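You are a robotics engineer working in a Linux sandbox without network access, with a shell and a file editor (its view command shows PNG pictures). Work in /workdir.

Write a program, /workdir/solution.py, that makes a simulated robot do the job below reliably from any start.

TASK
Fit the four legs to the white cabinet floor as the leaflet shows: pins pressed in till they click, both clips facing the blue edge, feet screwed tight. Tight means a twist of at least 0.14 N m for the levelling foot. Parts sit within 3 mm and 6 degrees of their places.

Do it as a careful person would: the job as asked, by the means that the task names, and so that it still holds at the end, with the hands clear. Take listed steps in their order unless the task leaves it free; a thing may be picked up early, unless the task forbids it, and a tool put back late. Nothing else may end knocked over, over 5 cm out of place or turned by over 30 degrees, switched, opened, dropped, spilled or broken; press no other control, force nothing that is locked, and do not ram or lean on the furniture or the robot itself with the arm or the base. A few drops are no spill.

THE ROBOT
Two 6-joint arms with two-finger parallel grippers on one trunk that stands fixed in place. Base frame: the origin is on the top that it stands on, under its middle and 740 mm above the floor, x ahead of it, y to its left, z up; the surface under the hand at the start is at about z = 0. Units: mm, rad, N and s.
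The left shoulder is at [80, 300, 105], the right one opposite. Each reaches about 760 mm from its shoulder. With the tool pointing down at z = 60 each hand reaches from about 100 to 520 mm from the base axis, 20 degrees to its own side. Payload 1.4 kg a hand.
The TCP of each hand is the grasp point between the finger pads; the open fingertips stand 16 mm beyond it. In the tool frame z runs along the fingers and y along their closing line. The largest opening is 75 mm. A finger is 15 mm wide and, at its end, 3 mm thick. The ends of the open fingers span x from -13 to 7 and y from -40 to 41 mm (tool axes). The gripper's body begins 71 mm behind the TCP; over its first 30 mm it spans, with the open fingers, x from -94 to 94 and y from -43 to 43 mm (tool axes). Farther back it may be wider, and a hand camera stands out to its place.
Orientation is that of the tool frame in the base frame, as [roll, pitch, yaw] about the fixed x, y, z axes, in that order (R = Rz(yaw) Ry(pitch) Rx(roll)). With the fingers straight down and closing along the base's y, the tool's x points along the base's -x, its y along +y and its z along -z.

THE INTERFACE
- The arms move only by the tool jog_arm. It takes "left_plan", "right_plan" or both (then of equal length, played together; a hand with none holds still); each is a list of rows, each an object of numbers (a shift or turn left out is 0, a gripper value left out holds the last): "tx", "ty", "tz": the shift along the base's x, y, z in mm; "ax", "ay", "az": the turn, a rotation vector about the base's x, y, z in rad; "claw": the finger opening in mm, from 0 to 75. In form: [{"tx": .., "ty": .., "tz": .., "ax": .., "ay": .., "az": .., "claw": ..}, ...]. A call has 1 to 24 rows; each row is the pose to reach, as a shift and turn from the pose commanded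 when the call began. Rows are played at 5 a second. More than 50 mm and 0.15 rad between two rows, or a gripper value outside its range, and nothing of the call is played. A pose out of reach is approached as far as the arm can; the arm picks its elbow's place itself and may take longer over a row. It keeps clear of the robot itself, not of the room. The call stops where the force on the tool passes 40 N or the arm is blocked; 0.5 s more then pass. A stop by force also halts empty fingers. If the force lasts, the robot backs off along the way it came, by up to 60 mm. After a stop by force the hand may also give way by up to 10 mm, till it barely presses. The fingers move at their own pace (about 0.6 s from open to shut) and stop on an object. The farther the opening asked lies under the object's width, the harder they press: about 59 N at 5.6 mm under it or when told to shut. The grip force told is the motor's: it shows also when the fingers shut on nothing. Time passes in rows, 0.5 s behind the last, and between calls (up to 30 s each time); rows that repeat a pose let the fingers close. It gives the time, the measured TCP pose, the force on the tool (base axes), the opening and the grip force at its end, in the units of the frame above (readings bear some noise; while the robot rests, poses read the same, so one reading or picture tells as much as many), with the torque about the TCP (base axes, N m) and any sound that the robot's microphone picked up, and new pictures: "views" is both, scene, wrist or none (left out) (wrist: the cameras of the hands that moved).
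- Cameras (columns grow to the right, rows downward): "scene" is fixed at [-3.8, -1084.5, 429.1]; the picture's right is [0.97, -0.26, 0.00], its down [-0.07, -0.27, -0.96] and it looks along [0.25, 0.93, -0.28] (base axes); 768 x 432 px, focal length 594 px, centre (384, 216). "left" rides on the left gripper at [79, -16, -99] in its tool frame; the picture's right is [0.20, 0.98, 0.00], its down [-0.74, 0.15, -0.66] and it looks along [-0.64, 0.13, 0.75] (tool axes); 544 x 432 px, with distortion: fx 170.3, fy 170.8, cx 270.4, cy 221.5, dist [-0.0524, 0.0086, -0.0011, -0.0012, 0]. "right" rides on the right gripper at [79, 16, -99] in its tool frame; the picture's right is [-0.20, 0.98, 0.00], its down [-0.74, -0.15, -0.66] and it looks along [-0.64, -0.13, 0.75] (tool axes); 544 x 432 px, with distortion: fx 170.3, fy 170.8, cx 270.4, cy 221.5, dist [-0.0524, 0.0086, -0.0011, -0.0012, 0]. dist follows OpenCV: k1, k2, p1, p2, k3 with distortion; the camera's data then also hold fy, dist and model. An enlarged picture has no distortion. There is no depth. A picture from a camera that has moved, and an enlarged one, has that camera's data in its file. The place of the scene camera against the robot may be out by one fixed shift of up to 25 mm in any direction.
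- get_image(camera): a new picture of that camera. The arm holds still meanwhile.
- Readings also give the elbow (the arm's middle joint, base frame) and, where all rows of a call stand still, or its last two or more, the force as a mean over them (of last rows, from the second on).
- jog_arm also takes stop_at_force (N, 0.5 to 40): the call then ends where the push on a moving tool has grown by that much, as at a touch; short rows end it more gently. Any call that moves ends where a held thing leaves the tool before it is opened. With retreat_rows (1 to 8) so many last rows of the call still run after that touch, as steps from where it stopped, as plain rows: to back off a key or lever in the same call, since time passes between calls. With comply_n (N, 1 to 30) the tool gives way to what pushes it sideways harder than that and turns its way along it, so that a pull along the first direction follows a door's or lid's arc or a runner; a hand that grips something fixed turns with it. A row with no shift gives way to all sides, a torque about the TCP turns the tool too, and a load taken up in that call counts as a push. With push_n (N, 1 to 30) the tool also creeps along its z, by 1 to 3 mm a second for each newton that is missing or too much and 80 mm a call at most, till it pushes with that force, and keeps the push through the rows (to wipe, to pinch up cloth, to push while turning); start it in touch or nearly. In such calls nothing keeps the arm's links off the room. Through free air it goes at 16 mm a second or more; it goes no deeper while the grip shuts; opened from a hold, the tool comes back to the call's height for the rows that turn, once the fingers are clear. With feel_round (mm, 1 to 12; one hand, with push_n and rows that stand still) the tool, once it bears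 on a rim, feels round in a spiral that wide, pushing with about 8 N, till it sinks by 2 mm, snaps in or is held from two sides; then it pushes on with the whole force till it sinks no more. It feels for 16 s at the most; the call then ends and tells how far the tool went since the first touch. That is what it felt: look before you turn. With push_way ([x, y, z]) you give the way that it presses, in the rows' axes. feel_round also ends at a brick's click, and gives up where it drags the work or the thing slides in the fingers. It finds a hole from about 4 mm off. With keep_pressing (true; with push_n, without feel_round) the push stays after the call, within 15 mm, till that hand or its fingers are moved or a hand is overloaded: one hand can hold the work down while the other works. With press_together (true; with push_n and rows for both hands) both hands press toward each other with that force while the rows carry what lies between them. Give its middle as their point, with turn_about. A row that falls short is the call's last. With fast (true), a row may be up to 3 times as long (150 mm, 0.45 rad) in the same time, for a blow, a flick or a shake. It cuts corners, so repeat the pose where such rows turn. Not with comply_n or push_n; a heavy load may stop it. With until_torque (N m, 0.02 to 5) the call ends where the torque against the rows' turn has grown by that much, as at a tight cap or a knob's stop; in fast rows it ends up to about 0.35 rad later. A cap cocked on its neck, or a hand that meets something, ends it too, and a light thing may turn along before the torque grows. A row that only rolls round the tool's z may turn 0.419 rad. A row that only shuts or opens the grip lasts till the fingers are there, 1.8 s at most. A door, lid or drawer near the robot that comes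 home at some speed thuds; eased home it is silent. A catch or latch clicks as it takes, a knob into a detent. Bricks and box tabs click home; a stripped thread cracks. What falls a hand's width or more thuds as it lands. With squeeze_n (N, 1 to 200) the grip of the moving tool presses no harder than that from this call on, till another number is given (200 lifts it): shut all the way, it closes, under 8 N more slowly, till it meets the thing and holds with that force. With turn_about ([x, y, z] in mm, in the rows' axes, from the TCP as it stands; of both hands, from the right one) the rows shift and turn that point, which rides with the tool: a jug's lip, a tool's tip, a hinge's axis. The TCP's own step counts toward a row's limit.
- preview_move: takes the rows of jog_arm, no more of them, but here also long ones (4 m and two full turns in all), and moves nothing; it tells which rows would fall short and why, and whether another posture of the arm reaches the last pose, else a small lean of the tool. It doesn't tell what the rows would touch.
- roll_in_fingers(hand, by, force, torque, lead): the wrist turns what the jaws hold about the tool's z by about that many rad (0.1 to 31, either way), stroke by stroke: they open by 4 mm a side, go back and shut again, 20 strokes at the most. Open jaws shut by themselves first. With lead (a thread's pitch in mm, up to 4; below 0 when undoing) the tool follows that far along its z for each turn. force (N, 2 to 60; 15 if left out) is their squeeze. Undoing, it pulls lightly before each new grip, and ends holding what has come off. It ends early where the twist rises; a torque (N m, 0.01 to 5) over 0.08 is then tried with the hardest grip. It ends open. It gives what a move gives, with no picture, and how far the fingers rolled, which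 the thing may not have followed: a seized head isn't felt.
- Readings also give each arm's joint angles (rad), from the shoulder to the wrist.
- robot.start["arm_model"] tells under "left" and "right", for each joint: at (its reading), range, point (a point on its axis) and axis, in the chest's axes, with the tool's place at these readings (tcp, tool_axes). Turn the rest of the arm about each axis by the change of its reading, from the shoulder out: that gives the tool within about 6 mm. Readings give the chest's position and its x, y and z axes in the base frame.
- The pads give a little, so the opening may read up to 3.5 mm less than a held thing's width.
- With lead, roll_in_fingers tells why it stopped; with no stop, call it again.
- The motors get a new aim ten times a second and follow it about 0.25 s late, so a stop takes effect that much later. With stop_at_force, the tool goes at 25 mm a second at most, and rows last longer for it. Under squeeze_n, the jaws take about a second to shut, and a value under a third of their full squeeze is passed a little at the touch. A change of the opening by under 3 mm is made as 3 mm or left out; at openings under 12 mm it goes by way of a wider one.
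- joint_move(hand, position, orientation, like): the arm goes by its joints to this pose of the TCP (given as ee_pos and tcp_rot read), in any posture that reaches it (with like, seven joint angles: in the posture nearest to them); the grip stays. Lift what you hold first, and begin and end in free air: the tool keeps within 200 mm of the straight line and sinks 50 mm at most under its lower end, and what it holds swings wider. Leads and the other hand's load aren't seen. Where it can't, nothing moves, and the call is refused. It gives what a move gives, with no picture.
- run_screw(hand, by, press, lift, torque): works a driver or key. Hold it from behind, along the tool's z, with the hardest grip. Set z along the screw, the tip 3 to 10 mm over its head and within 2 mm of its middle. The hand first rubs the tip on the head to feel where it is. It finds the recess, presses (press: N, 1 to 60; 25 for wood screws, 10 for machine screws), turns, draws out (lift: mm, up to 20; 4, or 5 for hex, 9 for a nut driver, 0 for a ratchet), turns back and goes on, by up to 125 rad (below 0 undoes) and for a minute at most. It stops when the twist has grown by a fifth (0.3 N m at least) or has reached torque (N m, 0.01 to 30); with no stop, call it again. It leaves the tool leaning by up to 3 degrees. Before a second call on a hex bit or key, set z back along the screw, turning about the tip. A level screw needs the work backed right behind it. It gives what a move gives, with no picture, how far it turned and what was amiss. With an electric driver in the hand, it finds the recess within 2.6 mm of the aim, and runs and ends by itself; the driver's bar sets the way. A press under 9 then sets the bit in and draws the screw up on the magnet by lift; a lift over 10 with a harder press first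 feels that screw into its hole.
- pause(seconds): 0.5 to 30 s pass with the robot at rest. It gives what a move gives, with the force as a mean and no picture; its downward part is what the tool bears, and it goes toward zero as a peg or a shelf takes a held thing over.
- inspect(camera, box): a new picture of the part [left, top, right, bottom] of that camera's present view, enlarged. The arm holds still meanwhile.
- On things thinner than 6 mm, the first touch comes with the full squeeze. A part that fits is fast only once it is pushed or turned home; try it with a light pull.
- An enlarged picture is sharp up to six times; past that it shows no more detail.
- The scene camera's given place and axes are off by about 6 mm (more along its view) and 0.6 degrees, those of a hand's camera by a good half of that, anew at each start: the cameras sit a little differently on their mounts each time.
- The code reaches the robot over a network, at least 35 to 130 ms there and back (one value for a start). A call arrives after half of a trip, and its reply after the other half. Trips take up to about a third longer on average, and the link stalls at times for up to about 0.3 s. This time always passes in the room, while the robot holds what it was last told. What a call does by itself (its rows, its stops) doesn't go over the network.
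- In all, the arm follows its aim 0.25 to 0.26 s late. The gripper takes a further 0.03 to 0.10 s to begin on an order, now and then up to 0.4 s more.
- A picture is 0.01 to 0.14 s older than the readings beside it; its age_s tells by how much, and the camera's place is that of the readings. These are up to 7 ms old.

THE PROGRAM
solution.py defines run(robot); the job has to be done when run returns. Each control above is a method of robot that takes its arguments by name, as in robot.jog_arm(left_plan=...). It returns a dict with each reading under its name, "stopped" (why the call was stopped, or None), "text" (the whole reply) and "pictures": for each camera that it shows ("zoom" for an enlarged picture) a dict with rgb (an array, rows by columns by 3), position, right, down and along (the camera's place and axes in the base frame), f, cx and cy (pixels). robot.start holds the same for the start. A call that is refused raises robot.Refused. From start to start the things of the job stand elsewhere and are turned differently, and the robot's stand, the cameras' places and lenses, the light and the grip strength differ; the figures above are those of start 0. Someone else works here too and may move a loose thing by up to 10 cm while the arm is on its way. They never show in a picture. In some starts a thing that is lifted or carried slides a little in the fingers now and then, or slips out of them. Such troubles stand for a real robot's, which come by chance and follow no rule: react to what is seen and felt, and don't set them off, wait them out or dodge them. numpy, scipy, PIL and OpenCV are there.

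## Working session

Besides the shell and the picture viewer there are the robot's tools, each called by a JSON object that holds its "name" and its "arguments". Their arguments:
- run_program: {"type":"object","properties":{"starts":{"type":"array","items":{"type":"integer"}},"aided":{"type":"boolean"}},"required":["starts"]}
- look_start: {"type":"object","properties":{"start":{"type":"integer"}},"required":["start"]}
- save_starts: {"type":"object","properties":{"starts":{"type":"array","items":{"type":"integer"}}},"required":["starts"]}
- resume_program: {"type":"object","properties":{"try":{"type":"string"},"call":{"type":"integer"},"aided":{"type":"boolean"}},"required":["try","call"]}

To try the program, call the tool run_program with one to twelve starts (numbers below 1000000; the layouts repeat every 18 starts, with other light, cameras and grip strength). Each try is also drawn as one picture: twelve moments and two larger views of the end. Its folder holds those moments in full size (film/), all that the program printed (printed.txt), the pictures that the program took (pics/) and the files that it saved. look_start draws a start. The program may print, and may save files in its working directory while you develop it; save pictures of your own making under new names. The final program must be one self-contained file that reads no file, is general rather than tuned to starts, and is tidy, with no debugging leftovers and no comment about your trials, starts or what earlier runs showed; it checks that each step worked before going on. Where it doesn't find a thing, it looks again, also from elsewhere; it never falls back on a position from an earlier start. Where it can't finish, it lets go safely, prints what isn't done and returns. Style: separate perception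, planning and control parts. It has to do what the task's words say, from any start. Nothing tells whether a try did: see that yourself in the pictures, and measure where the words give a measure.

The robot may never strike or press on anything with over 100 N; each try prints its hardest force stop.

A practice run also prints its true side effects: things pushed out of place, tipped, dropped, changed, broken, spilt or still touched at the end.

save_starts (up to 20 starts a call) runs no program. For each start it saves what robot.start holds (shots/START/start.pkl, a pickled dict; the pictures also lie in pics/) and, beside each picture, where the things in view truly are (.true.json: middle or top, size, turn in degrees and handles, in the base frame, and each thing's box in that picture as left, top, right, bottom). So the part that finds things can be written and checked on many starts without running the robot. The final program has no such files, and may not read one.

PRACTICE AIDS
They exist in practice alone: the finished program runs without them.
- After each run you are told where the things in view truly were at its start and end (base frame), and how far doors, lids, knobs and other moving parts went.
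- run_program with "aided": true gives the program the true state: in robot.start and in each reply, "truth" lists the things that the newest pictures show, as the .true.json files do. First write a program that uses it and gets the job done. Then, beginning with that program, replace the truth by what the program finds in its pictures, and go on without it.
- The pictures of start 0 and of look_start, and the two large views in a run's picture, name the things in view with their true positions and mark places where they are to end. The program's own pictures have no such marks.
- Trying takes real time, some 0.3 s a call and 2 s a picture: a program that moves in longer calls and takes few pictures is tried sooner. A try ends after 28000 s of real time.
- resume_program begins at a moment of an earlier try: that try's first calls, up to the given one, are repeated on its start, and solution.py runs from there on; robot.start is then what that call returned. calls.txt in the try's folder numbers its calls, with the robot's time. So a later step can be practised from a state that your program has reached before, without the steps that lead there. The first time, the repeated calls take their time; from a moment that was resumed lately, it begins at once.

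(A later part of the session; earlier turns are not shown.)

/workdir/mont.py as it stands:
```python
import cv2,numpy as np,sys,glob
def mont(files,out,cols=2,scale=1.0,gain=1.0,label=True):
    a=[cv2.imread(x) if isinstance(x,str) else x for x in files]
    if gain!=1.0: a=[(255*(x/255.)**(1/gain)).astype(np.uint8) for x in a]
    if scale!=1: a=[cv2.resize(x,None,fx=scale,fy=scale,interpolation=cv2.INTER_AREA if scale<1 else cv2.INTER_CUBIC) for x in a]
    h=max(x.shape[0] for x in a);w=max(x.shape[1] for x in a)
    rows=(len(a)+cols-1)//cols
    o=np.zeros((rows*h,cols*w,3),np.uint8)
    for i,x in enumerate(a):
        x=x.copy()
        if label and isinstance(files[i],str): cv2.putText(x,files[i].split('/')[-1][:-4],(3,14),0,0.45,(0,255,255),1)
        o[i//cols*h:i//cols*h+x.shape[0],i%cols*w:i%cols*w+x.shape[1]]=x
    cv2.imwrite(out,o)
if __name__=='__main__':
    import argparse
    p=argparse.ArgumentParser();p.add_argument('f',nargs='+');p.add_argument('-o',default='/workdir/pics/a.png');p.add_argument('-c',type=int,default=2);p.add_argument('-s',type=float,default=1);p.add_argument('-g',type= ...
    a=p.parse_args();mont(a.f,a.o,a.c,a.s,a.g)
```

{"name": "run_program", "arguments": {"starts": [504,505,506,507,509,510,511,513,515,517,520,521], "aided": false}}

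```text
start 504: the program ran to its end; ended at 1348 s after 776 calls; force stops 0; side effects: none; picture: runs/035_start504/film.png
truly, at the start (base frame, mm): cabinet floor middle [307.0, 57.0, 9.0], turned -90.0 degrees; leg socket middle [178.0, 241.0, 18.0], turned -75.0 degrees; leg tube middle [371.0, 272.0, 40.0], turned -110.0 degrees; toe kick clip middle [258.0, -152.0, 7.0], turned -82.0 degrees; leg socket middle [214.0, 330.0, 18.0], turned -75.0 degrees; leg tube middle [362.0, 368.0, 40.0], turned -80.0 degrees; toe kick clip middle [253.0, -272.0, 7.0], turned -98.0 degrees; leg socket middle [287.0, 235.0, 18.0], turned -92.0 degrees; leg tube middle [430.0, 234.0, 40.0], turned -117.0 degrees; leg socket middle [292.0, 356.0, 18.0], turned -94.0 degrees; leg tube middle [423.0, 324.0, 40.0], turned -96.0 degrees; locking pin middle [195.0, -116.0, 27.0], turned -90.0 degrees; levelling foot middle [346.0, -141.0, 19.0], turned -110.0 degrees; locking pin middle [195.0, -162.0, 27.0], turned -90.0 degrees; levelling foot middle [346.0, -265.0, 19.0], turned -90.0 degrees; locking pin middle [195.0, -208.0, 27.0], turned -90.0 degrees
truly, at the end (base frame, mm): cabinet floor middle [304.0, 60.0, 9.0], turned -89.0 degrees; leg socket middle [222.0, -27.0, 25.0], turned -60.0 degrees; leg tube middle [223.0, -27.0, 63.0], turned -91.0 degrees; toe kick clip middle [212.0, 144.0, 49.0], turned -89.0 degrees; leg socket middle [218.0, 143.0, 25.0], turned -104.0 degrees; leg tube middle [218.0, 144.0, 63.0], turned -150.0 degrees; toe kick clip middle [219.0, -27.0, 49.0], turned -89.0 degrees; leg socket middle [392.0, -23.0, 25.0], turned 139.0 degrees; leg tube middle [392.0, -23.0, 63.0], turned 155.0 degrees; leg socket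 middle [388.0, 147.0, 25.0], turned -64.0 degrees; leg tube middle [388.0, 146.0, 63.0], turned 98.0 degrees; levelling foot middle [388.0, 146.0, 98.0], turned -124.0 degrees; levelling foot middle [223.0, -27.0, 98.0], turned -52.0 degrees; levelling foot middle [218.0, 144.0, 98.0], turned -52.0 degrees; levelling foot middle [392.0, -23.0, 98.0], turned -129.0 degrees; red pipe middle [205.0, -363.0, 41.0], turned -90.0 degrees
All four legs are fitted.

start 505: the program ran to its end; ended at 1167 s after 724 calls; force stops 1, the hardest at 40 N; side effects: none; picture: runs/035_start505/film.png
truly, at the start (base frame, mm): cabinet floor middle [262.0, 300.0, 9.0], turned -90.0 degrees; leg socket middle [55.0, 469.0, 18.0], turned -101.0 degrees; leg tube middle [303.0, 545.0, 40.0], turned -83.0 degrees; toe kick clip middle [212.0, 120.0, 7.0], turned -99.0 degrees; leg socket middle [135.0, 561.0, 18.0], turned -78.0 degrees; leg tube middle [321.0, 601.0, 40.0], turned -92.0 degrees; toe kick clip middle [217.0, 34.0, 7.0], turned -102.0 degrees; leg socket middle [226.0, 510.0, 18.0], turned -78.0 degrees; leg tube middle [315.0, 491.0, 40.0], turned -89.0 degrees; leg tube middle [445.0, 613.0, 40.0], turned -97.0 degrees; locking pin middle [145.0, 134.0, 27.0], turned -90.0 degrees; levelling foot middle [303.0, 120.0, 19.0], turned -92.0 degrees; locking pin middle [145.0, 88.0, 27.0], turned -90.0 degrees; levelling foot middle [301.0, -2.0, 19.0], turned -62.0 degrees; locking pin middle [145.0, 42.0, 27.0], turned -90.0 degrees; levelling foot middle [373.0, 118.0, 19.0], turned -87.0 degrees
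truly, at the end (base frame, mm): cabinet floor middle [262.0, 300.0, 9.0], turned -90.0 degrees; leg socket middle [177.0, 215.0, 25.0], turned 142.0 degrees; leg tube middle [176.0, 214.0, 63.0], turned 172.0 degrees; toe kick clip middle [173.0, 384.0, 49.0], turned -88.0 degrees; leg socket middle [178.0, 385.0, 25.0], turned -110.0 degrees; leg tube middle [179.0, 384.0, 63.0], turned -167.0 degrees; toe kick clip middle [171.0, 215.0, 49.0], turned -92.0 degrees; leg socket middle [347.0, 214.0, 25.0], turned 171.0 degrees; leg tube middle [347.0, 383.0, 63.0], turned 106.0 degrees; leg socket middle [348.0, 384.0, 25.0], turned 82.0 degrees; leg tube middle [346.0, 213.0, 63.0], turned -177.0 degrees; levelling foot middle [346.0, 213.0, 98.0], turned 119.0 degrees; levelling foot middle [176.0, 214.0, 98.0], turned -72.0 degrees; levelling foot middle [179.0, 384.0, 98.0], turned 66.0 degrees; levelling foot middle [347.0, 383.0, 98.0], turned -177.0 degrees; knurled nut middle [232.0, -185.0, 12.0], turned -90.0 degrees
All four legs are fitted.

start 506: the program ran to its end; ended at 1223 s after 745 calls; force stops 0; side effects: none; picture: runs/035_start506/film.png
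truly, at the start (base frame, mm): cabinet floor middle [292.0, 420.0, 9.0], turned -89.0 degrees; leg socket middle [59.0, 483.0, 18.0], turned -79.0 degrees; leg tube middle [315.0, 611.0, 40.0], turned -96.0 degrees; toe kick clip middle [204.0, 227.0, 7.0], turned -90.0 degrees; leg socket middle [43.0, 568.0, 18.0], turned -101.0 degrees; leg tube middle [447.0, 671.0, 40.0], turned -61.0 degrees; toe kick clip middle [218.0, 160.0, 7.0], turned -70.0 degrees; leg tube middle [388.0, 597.0, 40.0], turned -93.0 degrees; leg socket middle [177.0, 704.0, 18.0], turned -91.0 degrees; leg tube middle [352.0, 735.0, 40.0], turned -99.0 degrees; locking pin middle [145.0, 234.0, 27.0], turned -90.0 degrees; levelling foot middle [302.0, 239.0, 19.0], turned -86.0 degrees; locking pin middle [145.0, 188.0, 27.0], turned -90.0 degrees; levelling foot middle [296.0, 158.0, 19.0], turned -107.0 degrees; locking pin middle [145.0, 142.0, 27.0], turned -90.0 degrees; levelling foot middle [386.0, 221.0, 19.0], turned -102.0 degrees
truly, at the end (base frame, mm): cabinet floor middle [292.0, 420.0, 9.0], turned -89.0 degrees; leg socket middle [210.0, 333.0, 25.0], turned -151.0 degrees; leg tube middle [207.0, 503.0, 63.0], turned -8.0 degrees; toe kick clip middle [204.0, 333.0, 49.0], turned -90.0 degrees; leg socket middle [207.0, 503.0, 25.0], turned -145.0 degrees; leg tube middle [380.0, 335.0, 63.0], turned -127.0 degrees; toe kick clip middle [202.0, 504.0, 49.0], turned -91.0 degrees; leg socket middle [377.0, 506.0, 25.0], turned 133.0 degrees; leg tube middle [376.0, 506.0, 63.0], turned -143.0 degrees; leg socket middle [380.0, 336.0, 25.0], turned -63.0 degrees; leg tube middle [209.0, 333.0, 63.0], turned 159.0 degrees; levelling foot middle [207.0, 503.0,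 98.0], turned 30.0 degrees; levelling foot middle [209.0, 333.0, 98.0], turned -128.0 degrees; levelling foot middle [380.0, 335.0, 98.0], turned -109.0 degrees; levelling foot middle [376.0, 506.0, 98.0], turned -74.0 degrees; cabinet leg leaflet middle [546.0, 410.0, 133.0], turned -90.0 degrees
All four legs are fitted.

start 507: the program ran to its end; ended at 1150 s after 722 calls; force stops 0; side effects: none; picture: runs/035_start507/film.png
truly, at the start (base frame, mm): cabinet floor middle [315.0, 376.0, 9.0], turned -90.0 degrees; leg socket middle [120.0, 520.0, 18.0], turned -104.0 degrees; leg tube middle [373.0, 572.0, 40.0], turned -69.0 degrees; toe kick clip middle [285.0, 158.0, 7.0], turned -72.0 degrees; leg socket middle [218.0, 617.0, 18.0], turned -82.0 degrees; leg tube middle [376.0, 638.0, 40.0], turned -113.0 degrees; toe kick clip middle [268.0, 28.0, 7.0], turned -69.0 degrees; leg socket middle [293.0, 563.0, 18.0], turned -91.0 degrees; leg tube middle [430.0, 564.0, 40.0], turned -68.0 degrees; leg socket middle [302.0, 656.0, 18.0], turned -70.0 degrees; leg tube middle [497.0, 670.0, 40.0], turned -120.0 degrees; locking pin middle [195.0, 184.0, 27.0], turned -90.0 degrees; levelling foot middle [359.0, 185.0, 19.0], turned -90.0 degrees; locking pin middle [195.0, 138.0, 27.0], turned -90.0 degrees; levelling foot middle [343.0, 28.0, 19.0], turned -99.0 degrees; locking pin middle [195.0, 92.0, 27.0], turned -90.0 degrees
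truly, at the end (base frame, mm): cabinet floor middle [315.0, 376.0, 9.0], turned -90.0 degrees; leg socket middle [232.0, 290.0, 25.0], turned -180.0 degrees; leg tube middle [233.0, 290.0, 63.0], turned 130.0 degrees; toe kick clip middle [225.0, 459.0, 49.0], turned -87.0 degrees; leg socket middle [230.0, 460.0, 25.0], turned -132.0 degrees; leg tube middle [230.0, 459.0, 63.0], turned -138.0 degrees; toe kick clip middle [228.0, 290.0, 49.0], turned -87.0 degrees; leg socket middle [402.0, 291.0, 25.0], turned -173.0 degrees; leg tube middle [400.0, 460.0, 63.0], turned -90.0 degrees; leg socket middle [400.0, 461.0, 25.0], turned -30.0 degrees; leg tube middle [401.0, 290.0, 63.0], turned -172.0 degrees; levelling foot middle [230.0, 459.0, 98.0], turned 48.0 degrees; levelling foot middle [233.0, 290.0, 98.0], turned -94.0 degrees; levelling foot middle [401.0, 290.0, 98.0], turned 58.0 degrees; levelling foot middle [400.0, 460.0, 98.0], turned -22.0 degrees; knurled nut middle [210.0, -135.0, 12.0], turned -90.0 degrees
All four legs are fitted.

start 509: the program ran to its end; ended at 1270 s after 752 calls; force stops 0; side effects: none; picture: runs/035_start509/film.png
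truly, at the start (base frame, mm): cabinet floor middle [273.0, 64.0, 9.0], turned -87.0 degrees; leg tube middle [383.0, 278.0, 40.0], turned -82.0 degrees; toe kick clip middle [272.0, -148.0, 7.0], turned -84.0 degrees; leg tube middle [379.0, 338.0, 40.0], turned -98.0 degrees; toe kick clip middle [318.0, -274.0, 7.0], turned -107.0 degrees; leg socket middle [301.0, 266.0, 18.0], turned -104.0 degrees; leg tube middle [444.0, 282.0, 40.0], turned -101.0 degrees; leg socket middle [298.0, 348.0, 18.0], turned -97.0 degrees; leg tube middle [435.0, 371.0, 40.0], turned -78.0 degrees; locking pin middle [195.0, -116.0, 27.0], turned -90.0 degrees; levelling foot middle [359.0, -126.0, 19.0], turned -89.0 degrees; locking pin middle [195.0, -162.0, 27.0], turned -90.0 degrees; levelling foot middle [348.0, -198.0, 19.0], turned -92.0 degrees; locking pin middle [195.0, -208.0, 27.0], turned -90.0 degrees; levelling foot middle [454.0, -151.0, 19.0], turned -119.0 degrees; locking pin middle [195.0, -254.0, 27.0], turned -90.0 degrees
truly, at the end (base frame, mm): cabinet floor middle [273.0, 64.0, 9.0], turned -87.0 degrees; leg socket middle [184.0, 144.0, 25.0], turned -169.0 degrees; leg tube middle [196.0, -26.0, 63.0], turned -81.0 degrees; toe kick clip middle [178.0, 143.0, 49.0], turned -83.0 degrees; leg socket middle [195.0, -25.0, 25.0], turned -110.0 degrees; leg tube middle [183.0, 144.0, 63.0], turned 117.0 degrees; toe kick clip middle [192.0, -26.0, 49.0], turned -84.0 degrees; leg socket middle [364.0, -15.0, 25.0], turned -171.0 degrees; leg tube middle [364.0, -15.0, 63.0], turned 153.0 degrees; levelling foot middle [353.0, 154.0, 98.0], turned -72.0 degrees; levelling foot middle [196.0, -26.0, 98.0], turned 167.0 degrees; levelling foot middle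 [364.0, -15.0, 98.0], turned -159.0 degrees; levelling foot middle [183.0, 144.0, 98.0], turned -74.0 degrees; red pipe middle [205.0, -363.0, 41.0], turned -90.0 degrees; blue pipe middle [255.0, -363.0, 41.0], turned -90.0 degrees; knurled nut middle [210.0, -435.0, 12.0], turned -90.0 degrees
All four legs are fitted.

start 510: the program ran to its end; ended at 1239 s after 734 calls; force stops 0; side effects: none; picture: runs/035_start510/film.png
truly, at the start (base frame, mm): cabinet floor middle [316.0, 366.0, 9.0], turned -86.0 degrees; leg socket middle [96.0, 473.0, 18.0], turned -51.0 degrees; leg tube middle [351.0, 552.0, 40.0], turned -86.0 degrees; toe kick clip middle [263.0, 139.0, 7.0], turned -93.0 degrees; leg socket middle [114.0, 611.0, 18.0], turned -72.0 degrees; leg tube middle [358.0, 615.0, 40.0], turned -90.0 degrees; toe kick clip middle [254.0, 62.0, 7.0], turned -89.0 degrees; leg socket middle [221.0, 580.0, 18.0], turned -77.0 degrees; leg tube middle [433.0, 584.0, 40.0], turned -111.0 degrees; leg socket middle [275.0, 666.0, 18.0], turned -90.0 degrees; leg tube middle [416.0, 673.0, 40.0], turned -82.0 degrees; locking pin middle [195.0, 184.0, 27.0], turned -90.0 degrees; levelling foot middle [356.0, 146.0, 19.0], turned -90.0 degrees; locking pin middle [195.0, 138.0, 27.0], turned -90.0 degrees; levelling foot middle [338.0, 56.0, 19.0], turned -98.0 degrees; locking pin middle [195.0, 92.0, 27.0], turned -90.0 degrees
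truly, at the end (base frame, mm): cabinet floor middle [316.0, 366.0, 9.0], turned -86.0 degrees; leg socket middle [238.0, 275.0, 25.0], turned -149.0 degrees; leg tube middle [239.0, 274.0, 63.0], turned -29.0 degrees; toe kick clip middle [223.0, 443.0, 49.0], turned -87.0 degrees; leg socket middle [226.0, 444.0, 25.0], turned -106.0 degrees; leg tube middle [227.0, 444.0, 63.0], turned 164.0 degrees; toe kick clip middle [235.0, 274.0, 49.0], turned -86.0 degrees; leg socket middle [407.0, 287.0, 25.0], turned -138.0 degrees; leg tube middle [407.0, 286.0, 63.0], turned -177.0 degrees; leg socket middle [395.0, 456.0, 25.0], turned -52.0 degrees; leg tube middle [396.0, 456.0, 63.0], turned 120.0 degrees; levelling foot middle [227.0, 444.0, 98.0], turned -43.0 degrees; levelling foot middle [239.0, 274.0, 98.0], turned 91.0 degrees; levelling foot middle [396.0, 456.0, 98.0], turned -178.0 degrees; levelling foot middle [407.0, 286.0, 98.0], turned -96.0 degrees; knurled nut middle [210.0, -135.0, 12.0], turned -90.0 degrees
All four legs are fitted.

start 511: the program ran to its end; ended at 1105 s after 687 calls; force stops 0; side effects: none; picture: runs/035_start511/film.png
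truly, at the start (base frame, mm): cabinet floor middle [316.0, 260.0, 9.0], turned -90.0 degrees; leg socket middle [143.0, 445.0, 18.0], turned -72.0 degrees; leg tube middle [380.0, 450.0, 40.0], turned -105.0 degrees; toe kick clip middle [257.0, 38.0, 7.0], turned -88.0 degrees; leg socket middle [221.0, 500.0, 18.0], turned -95.0 degrees; leg tube middle [372.0, 539.0, 40.0], turned -77.0 degrees; toe kick clip middle [256.0, -56.0, 7.0], turned -88.0 degrees; leg socket middle [292.0, 470.0, 18.0], turned -86.0 degrees; leg tube middle [436.0, 445.0, 40.0], turned -92.0 degrees; leg socket middle [291.0, 560.0, 18.0], turned -92.0 degrees; leg tube middle [544.0, 467.0, 40.0], turned -53.0 degrees; locking pin middle [195.0, 84.0, 27.0], turned -90.0 degrees; levelling foot middle [345.0, 77.0, 19.0], turned -92.0 degrees; locking pin middle [195.0, 38.0, 27.0], turned -90.0 degrees; levelling foot middle [348.0, -18.0, 19.0], turned -101.0 degrees; locking pin middle [195.0, -8.0, 27.0], turned -90.0 degrees
truly, at the end (base frame, mm): cabinet floor middle [316.0, 260.0, 9.0], turned -90.0 degrees; leg socket middle [232.0, 176.0, 25.0], turned -158.0 degrees; leg tube middle [232.0, 176.0, 63.0], turned -174.0 degrees; toe kick clip middle [229.0, 344.0, 49.0], turned -90.0 degrees; leg socket middle [232.0, 345.0, 25.0], turned -136.0 degrees; leg tube middle [233.0, 345.0, 63.0], turned 160.0 degrees; toe kick clip middle [228.0, 175.0, 49.0], turned -89.0 degrees; leg socket middle [401.0, 174.0, 25.0], turned 136.0 degrees; leg tube middle [402.0, 343.0, 63.0], turned -165.0 degrees; leg socket middle [402.0, 344.0, 25.0], turned -165.0 degrees; leg tube middle [401.0, 173.0, 63.0], turned -160.0 degrees; levelling foot middle [233.0, 345.0, 98.0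], turned -58.0 degrees; levelling foot middle [232.0, 176.0, 98.0], turned -103.0 degrees; levelling foot middle [402.0, 343.0, 98.0], turned -47.0 degrees; levelling foot middle [401.0, 173.0, 98.0], turned -147.0 degrees; knurled nut middle [210.0, -235.0, 12.0], turned -90.0 degrees
All four legs are fitted.

start 513: the program ran to its end; ended at 1339 s after 791 calls; force stops 0; side effects: none; picture: runs/035_start513/film.png
truly, at the start (base frame, mm): cabinet floor middle [316.0, 162.0, 9.0], turned -98.0 degrees; leg socket middle [150.0, 371.0, 18.0], turned -83.0 degrees; leg tube middle [372.0, 372.0, 40.0], turned -100.0 degrees; toe kick clip middle [265.0, -35.0, 7.0], turned -93.0 degrees; leg socket middle [156.0, 459.0, 18.0], turned -74.0 degrees; leg tube middle [366.0, 463.0, 40.0], turned -83.0 degrees; toe kick clip middle [260.0, -143.0, 7.0], turned -103.0 degrees; leg socket middle [290.0, 367.0, 18.0], turned -82.0 degrees; leg tube middle [452.0, 368.0, 40.0], turned -125.0 degrees; leg socket middle [247.0, 438.0, 18.0], turned -88.0 degrees; leg tube middle [445.0, 468.0, 40.0], turned -74.0 degrees; locking pin middle [195.0, -16.0, 27.0], turned -90.0 degrees; levelling foot middle [343.0, -44.0, 19.0], turned -97.0 degrees; locking pin middle [195.0, -62.0, 27.0], turned -90.0 degrees; levelling foot middle [346.0, -124.0, 19.0], turned -75.0 degrees; locking pin middle [195.0, -108.0, 27.0], turned -90.0 degrees
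truly, at the end (base frame, mm): cabinet floor middle [317.0, 162.0, 9.0], turned -98.0 degrees; leg socket middle [222.0, 90.0, 25.0], turned -124.0 degrees; leg tube middle [222.0, 90.0, 63.0], turned 163.0 degrees; toe kick clip middle [240.0, 258.0, 49.0], turned -95.0 degrees; leg socket middle [245.0, 258.0, 25.0], turned -63.0 degrees; leg tube middle [244.0, 257.0, 63.0], turned -120.0 degrees; toe kick clip middle [218.0, 90.0, 49.0], turned -96.0 degrees; leg socket middle [413.0, 234.0, 25.0], turned -28.0 degrees; leg tube middle [413.0, 234.0, 63.0], turned 62.0 degrees; leg socket middle [390.0, 66.0, 25.0], turned 151.0 degrees; leg tube middle [390.0, 66.0, 63.0], turned 114.0 degrees; levelling foot middle [244.0, 257.0, 98.0], turned -75.0 degrees; levelling foot middle [390.0, 66.0, 98.0], turned -173.0 degrees; levelling foot middle [413.0, 234.0, 98.0], turned -40.0 degrees; levelling foot middle [222.0, 90.0, 98.0], turned -77.0 degrees; knurled nut middle [210.0, -335.0, 12.0], turned -90.0 degrees
All four legs are fitted.

start 515: the program ran to its end; ended at 1155 s after 726 calls; force stops 0; side effects: none; picture: runs/035_start515/film.png
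truly, at the start (base frame, mm): cabinet floor middle [316.0, 367.0, 9.0], turned -84.0 degrees; leg socket middle [99.0, 484.0, 18.0], turned -115.0 degrees; leg tube middle [357.0, 570.0, 40.0], turned -90.0 degrees; toe kick clip middle [295.0, 167.0, 7.0], turned -99.0 degrees; leg socket middle [178.0, 665.0, 18.0], turned -110.0 degrees; leg tube middle [370.0, 662.0, 40.0], turned -79.0 degrees; toe kick clip middle [264.0, 32.0, 7.0], turned -82.0 degrees; leg socket middle [262.0, 576.0, 18.0], turned -96.0 degrees; leg tube middle [471.0, 564.0, 40.0], turned -115.0 degrees; leg socket middle [303.0, 656.0, 18.0], turned -89.0 degrees; leg tube middle [549.0, 579.0, 40.0], turned -89.0 degrees; locking pin middle [195.0, 184.0, 27.0], turned -90.0 degrees; levelling foot middle [365.0, 173.0, 19.0], turned -95.0 degrees; locking pin middle [195.0, 138.0, 27.0], turned -90.0 degrees; levelling foot middle [341.0, 77.0, 19.0], turned -107.0 degrees; locking pin middle [195.0, 92.0, 27.0], turned -90.0 degrees
truly, at the end (base frame, mm): cabinet floor middle [316.0, 367.0, 9.0], turned -84.0 degrees; leg socket middle [240.0, 273.0, 25.0], turned 156.0 degrees; leg tube middle [223.0, 441.0, 63.0], turned 142.0 degrees; toe kick clip middle [218.0, 441.0, 49.0], turned -84.0 degrees; leg socket middle [223.0, 442.0, 25.0], turned -37.0 degrees; leg tube middle [240.0, 273.0, 63.0], turned -174.0 degrees; toe kick clip middle [235.0, 272.0, 49.0], turned -84.0 degrees; leg socket middle [410.0, 291.0, 25.0], turned -117.0 degrees; leg tube middle [392.0, 459.0, 63.0], turned -137.0 degrees; leg socket middle [392.0, 460.0, 25.0], turned -152.0 degrees; leg tube middle [409.0, 290.0, 63.0], turned -177.0 degrees; levelling foot middle [223.0, 441.0, 98.0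], turned -57.0 degrees; levelling foot middle [240.0, 273.0, 98.0], turned -105.0 degrees; levelling foot middle [392.0, 459.0, 98.0], turned -57.0 degrees; levelling foot middle [409.0, 290.0, 98.0], turned -110.0 degrees; knurled nut middle [210.0, -135.0, 12.0], turned -90.0 degrees
All four legs are fitted.

start 517: the program ran to its end; ended at 1301 s after 741 calls; force stops 0; side effects: none; picture: runs/035_start517/film.png
truly, at the start (base frame, mm): cabinet floor middle [288.0, 58.0, 9.0], turned -94.0 degrees; leg socket middle [216.0, 262.0, 18.0], turned -91.0 degrees; leg tube middle [354.0, 266.0, 40.0], turned -88.0 degrees; toe kick clip middle [277.0, -143.0, 7.0], turned -72.0 degrees; leg socket middle [206.0, 353.0, 18.0], turned -81.0 degrees; leg tube middle [367.0, 330.0, 40.0], turned -92.0 degrees; toe kick clip middle [257.0, -241.0, 7.0], turned -96.0 degrees; leg socket middle [289.0, 250.0, 18.0], turned -94.0 degrees; leg tube middle [443.0, 240.0, 40.0], turned -107.0 degrees; leg socket middle [282.0, 356.0, 18.0], turned -83.0 degrees; leg tube middle [440.0, 301.0, 40.0], turned -60.0 degrees; locking pin middle [195.0, -116.0, 27.0], turned -90.0 degrees; levelling foot middle [359.0, -155.0, 19.0], turned -92.0 degrees; locking pin middle [195.0, -162.0, 27.0], turned -90.0 degrees; levelling foot middle [344.0, -244.0, 19.0], turned -74.0 degrees; locking pin middle [195.0, -208.0, 27.0], turned -90.0 degrees
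truly, at the end (base frame, mm): cabinet floor middle [288.0, 58.0, 9.0], turned -94.0 degrees; leg socket middle [210.0, 149.0, 25.0], turned -133.0 degrees; toe kick clip middle [205.0, 149.0, 49.0], turned -93.0 degrees; leg socket middle [198.0, -21.0, 25.0], turned -125.0 degrees; leg tube middle [210.0, 148.0, 63.0], turned -169.0 degrees; toe kick clip middle [195.0, -21.0, 49.0], turned -93.0 degrees; leg socket middle [367.0, -34.0, 25.0], turned 70.0 degrees; leg tube middle [367.0, -34.0, 63.0], turned -147.0 degrees; leg socket middle [380.0, 136.0, 25.0], turned -4.0 degrees; leg tube middle [379.0, 136.0, 63.0], turned 79.0 degrees; levelling foot middle [379.0, 136.0, 98.0], turned -76.0 degrees; levelling foot middle [199.0, -21.0, 98.0], turned 155.0 degrees; levelling foot middle [367.0, -34.0, 98.0], turned -67.0 degrees; levelling foot middle [210.0, 148.0, 98.0], turned -18.0 degrees; red pipe middle [205.0, -363.0, 41.0], turned -90.0 degrees; blue pipe middle [255.0, -363.0, 41.0], turned -90.0 degrees
All four legs are fitted.

start 520: the program ran to its end; ended at 1570 s after 940 calls; force stops 0; side effects: none; picture: runs/035_start520/film.png
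truly, at the start (base frame, mm): cabinet floor middle [305.0, 68.0, 9.0], turned -84.0 degrees; leg socket middle [199.0, 274.0, 18.0], turned -91.0 degrees; leg tube middle [361.0, 292.0, 40.0], turned -92.0 degrees; toe kick clip middle [256.0, -144.0, 7.0], turned -87.0 degrees; leg socket middle [199.0, 365.0, 18.0], turned -97.0 degrees; leg tube middle [501.0, 221.0, 40.0], turned -88.0 degrees; toe kick clip middle [276.0, -248.0, 7.0], turned -83.0 degrees; leg socket middle [287.0, 266.0, 18.0], turned -94.0 degrees; leg tube middle [443.0, 280.0, 40.0], turned -91.0 degrees; leg socket middle [295.0, 342.0, 18.0], turned -108.0 degrees; leg tube middle [528.0, 327.0, 40.0], turned -99.0 degrees; locking pin middle [195.0, -116.0, 27.0], turned -90.0 degrees; levelling foot middle [346.0, -155.0, 19.0], turned -89.0 degrees; locking pin middle [195.0, -162.0, 27.0], turned -90.0 degrees; levelling foot middle [348.0, -273.0, 19.0], turned -96.0 degrees; locking pin middle [195.0, -208.0, 27.0], turned -90.0 degrees
truly, at the end (base frame, mm): cabinet floor middle [306.0, 69.0, 9.0], turned -84.0 degrees; leg socket middle [232.0, -25.0, 25.0], turned -43.0 degrees; leg tube middle [213.0, 144.0, 63.0], turned -158.0 degrees; toe kick clip middle [208.0, 143.0, 49.0], turned -82.0 degrees; leg socket middle [213.0, 144.0, 25.0], turned -91.0 degrees; leg tube middle [233.0, -25.0, 63.0], turned -168.0 degrees; toe kick clip middle [228.0, -25.0, 49.0], turned -84.0 degrees; leg socket middle [401.0, -7.0, 25.0], turned 15.0 degrees; leg tube middle [382.0, 162.0, 63.0], turned 170.0 degrees; leg socket middle [383.0, 162.0, 25.0], turned -36.0 degrees; leg tube middle [401.0, -7.0, 63.0], turned -111.0 degrees; levelling foot middle [213.0, 144.0, 98.0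], turned -77.0 degrees; levelling foot middle [233.0, -25.0, 98.0], turned -89.0 degrees; levelling foot middle [382.0, 162.0, 98.0], turned -132.0 degrees; levelling foot middle [401.0, -7.0, 98.0], turned 9.0 degrees; red pipe middle [205.0, -363.0, 41.0], turned -90.0 degrees
All four legs are fitted.

start 521: the program ran to its end; ended at 1162 s after 693 calls; force stops 0; side effects: none; picture: runs/035_start521/film.png
truly, at the start (base frame, mm): cabinet floor middle [283.0, 308.0, 9.0], turned -92.0 degrees; leg socket middle [45.0, 454.0, 18.0], turned -90.0 degrees; leg tube middle [308.0, 528.0, 40.0], turned -68.0 degrees; toe kick clip middle [222.0, 129.0, 7.0], turned -87.0 degrees; leg socket middle [96.0, 567.0, 18.0], turned -110.0 degrees; leg tube middle [312.0, 601.0, 40.0], turned -104.0 degrees; toe kick clip middle [225.0, 44.0, 7.0], turned -63.0 degrees; leg tube middle [385.0, 515.0, 40.0], turned -98.0 degrees; leg tube middle [397.0, 598.0, 40.0], turned -95.0 degrees; locking pin middle [145.0, 134.0, 27.0], turned -90.0 degrees; levelling foot middle [312.0, 99.0, 19.0], turned -103.0 degrees; locking pin middle [145.0, 88.0, 27.0], turned -90.0 degrees; levelling foot middle [312.0, -14.0, 19.0], turned -103.0 degrees; locking pin middle [145.0, 42.0, 27.0], turned -90.0 degrees; levelling foot middle [440.0, 100.0, 19.0], turned -78.0 degrees; locking pin middle [145.0, -4.0, 27.0], turned -90.0 degrees
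truly, at the end (base frame, mm): cabinet floor middle [282.0, 308.0, 9.0], turned -92.0 degrees; leg socket middle [195.0, 226.0, 25.0], turned 132.0 degrees; leg tube middle [195.0, 226.0, 63.0], turned -174.0 degrees; toe kick clip middle [199.0, 396.0, 49.0], turned -91.0 degrees; leg socket middle [203.0, 396.0, 25.0], turned -93.0 degrees; leg tube middle [203.0, 396.0, 63.0], turned 141.0 degrees; toe kick clip middle [191.0, 226.0, 49.0], turned -93.0 degrees; leg socket middle [365.0, 219.0, 25.0], turned 174.0 degrees; leg tube middle [364.0, 219.0, 63.0], turned 61.0 degrees; levelling foot middle [203.0, 396.0, 98.0], turned -41.0 degrees; levelling foot middle [195.0, 226.0, 98.0], turned -87.0 degrees; knurled nut middle [232.0, -185.0, 12.0], turned -90.0 degrees; knurled nut middle [160.0, -185.0, 12.0], turned -90.0 degrees; knurled nut middle [304.0, -185.0, 12.0], turned -90.0 degrees; knurled nut middle [376.0, -185.0, 12.0], turned -90.0 degrees; blue pipe middle [205.0, -113.0, 41.0], turned -90.0 degrees
All four legs are fitted.
```

View /workdir/runs/035_start521/film.png

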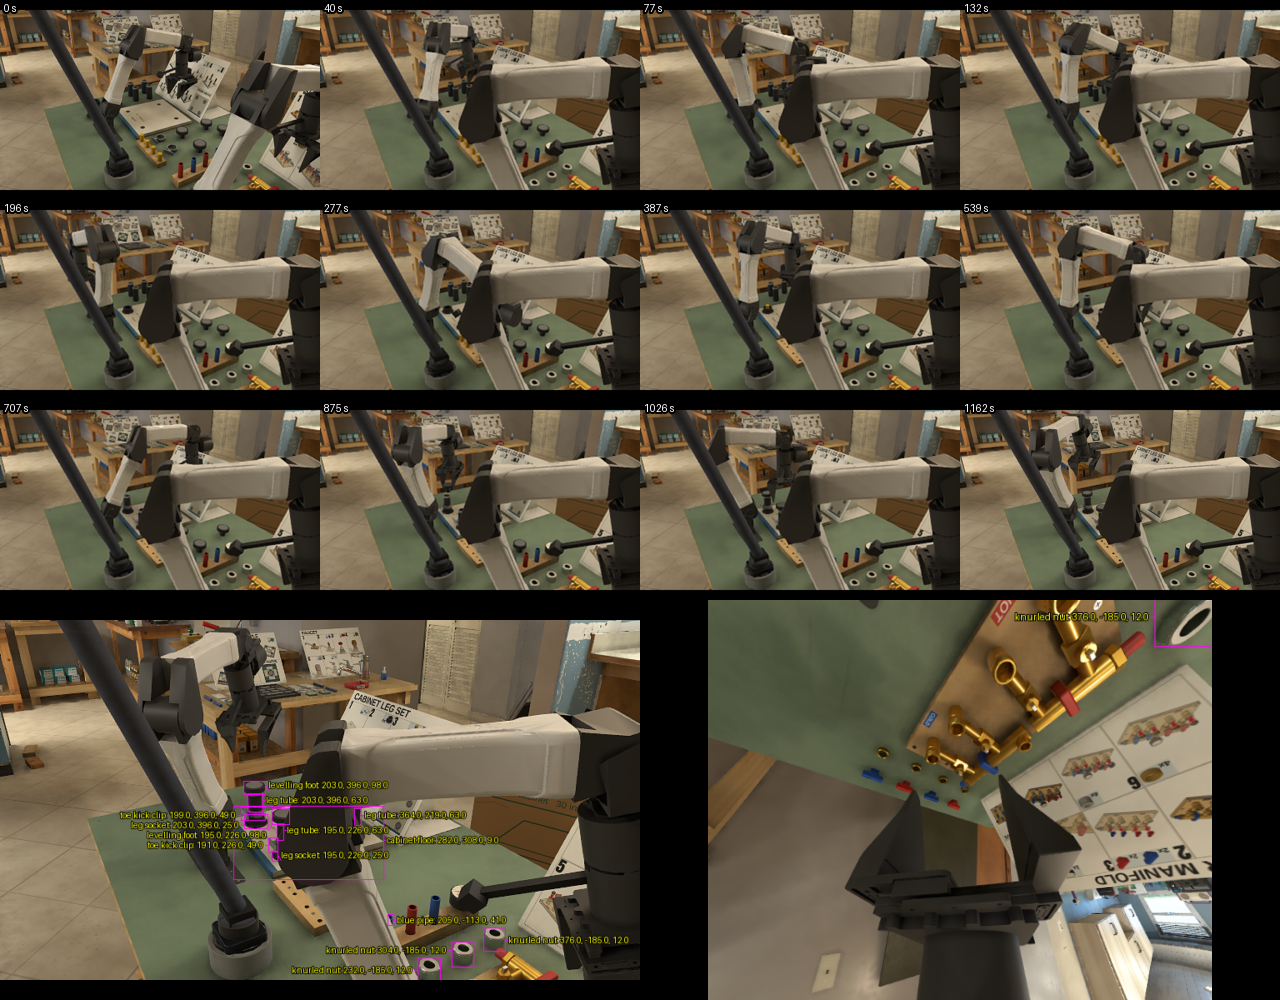

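```bash
cd /workdir; for d in runs/035_*; do echo "== $d"; cat $d/printed.txt | head -20; done; ls runs/035_start521 runs/035_start521/film; ls runs/035_start521/pics | tail -8; grep -n -i "stop" runs/035_start505/calls.txt | grep -v stop_at_force | head
```

```text
== runs/035_start504
All four legs are fitted.
== runs/035_start505
All four legs are fitted.
== runs/035_start506
All four legs are fitted.
== runs/035_start507
All four legs are fitted.
== runs/035_start509
All four legs are fitted.
== runs/035_start510
All four legs are fitted.
== runs/035_start511
All four legs are fitted.
== runs/035_start513
All four legs are fitted.
== runs/035_start515
All four legs are fitted.
== runs/035_start517
All four legs are fitted.
== runs/035_start520
All four legs are fitted.
== runs/035_start521
All four legs are fitted.
runs/035_start521:
calls.txt
film
film.png
pics
printed.txt
solution.py

runs/035_start521/film:
00_0s.png
01_40s.png
02_77s.png
03_132s.png
04_196s.png
05_277s.png
06_387s.png
07_539s.png
08_707s.png
09_875s.png
10_1026s.png
11_1162s.png
734_zoom.json
734_zoom.png
741_zoom.json
741_zoom.png
744_zoom.json
744_zoom.png
750_zoom.json
750_zoom.png
```

```bash
cd /workdir; cat sv.py | head -30; for s in 521 509 517; do echo == $s; ls runs/035_start$s/pics/*.png | wc -l; ls runs/035_start$s/pics/*.png | tail -14 | xargs -n1 basename | tr '\n' ' '; echo; done; tail -5 runs/035_start521/calls.txt | cut -c1-200; head -3 runs/035_start505/calls.txt | cut -c1-200
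```

```text
import sys,glob
from mont import mont
run=glob.glob(f'/workdir/runs/{sys.argv[1]}*')[0];ns=[]
for a in sys.argv[2].split(','):
    ns+=list(range(int(a.split('-')[0]),int(a.split('-')[-1])+1))
import os
mont([f for f in [f'{run}/v{n:03d}.jpg' for n in ns] if os.path.exists(f)],'/workdir/pics/a.png',int(sys.argv[3]) if len(sys.argv)>3 else 3,float(sys.argv[4]) if len(sys.argv)>4 else .8,label=False)
== 521
136
576_zoom.png 578_zoom.png 585_zoom.png 595_zoom.png 652_zoom.png 655_left.png 657_zoom.png 664_zoom.png 675_zoom.png 731_zoom.png 734_zoom.png 741_zoom.png 744_zoom.png 750_zoom.png 
== 509
136
629_zoom.png 631_zoom.png 640_zoom.png 652_zoom.png 710_zoom.png 713_right.png 715_zoom.png 720_zoom.png 734_zoom.png 791_zoom.png 793_zoom.png 799_zoom.png 805_zoom.png 810_zoom.png 
== 517
135
622_right.png 623_zoom.png 625_zoom.png 633_zoom.png 646_zoom.png 702_zoom.png 706_right.png 708_zoom.png 714_zoom.png 725_zoom.png 782_zoom.png 784_zoom.png 794_zoom.png 798_zoom.png 
689 1153.1 s jog_arm
690 1155.5 s jog_arm
691 1158.1 s jog_arm
692 1158.2 s inspect
693 1161.6 s jog_arm
1 3.0 s jog_arm
2 6.0 s jog_arm
3 7.0 s jog_arm
```

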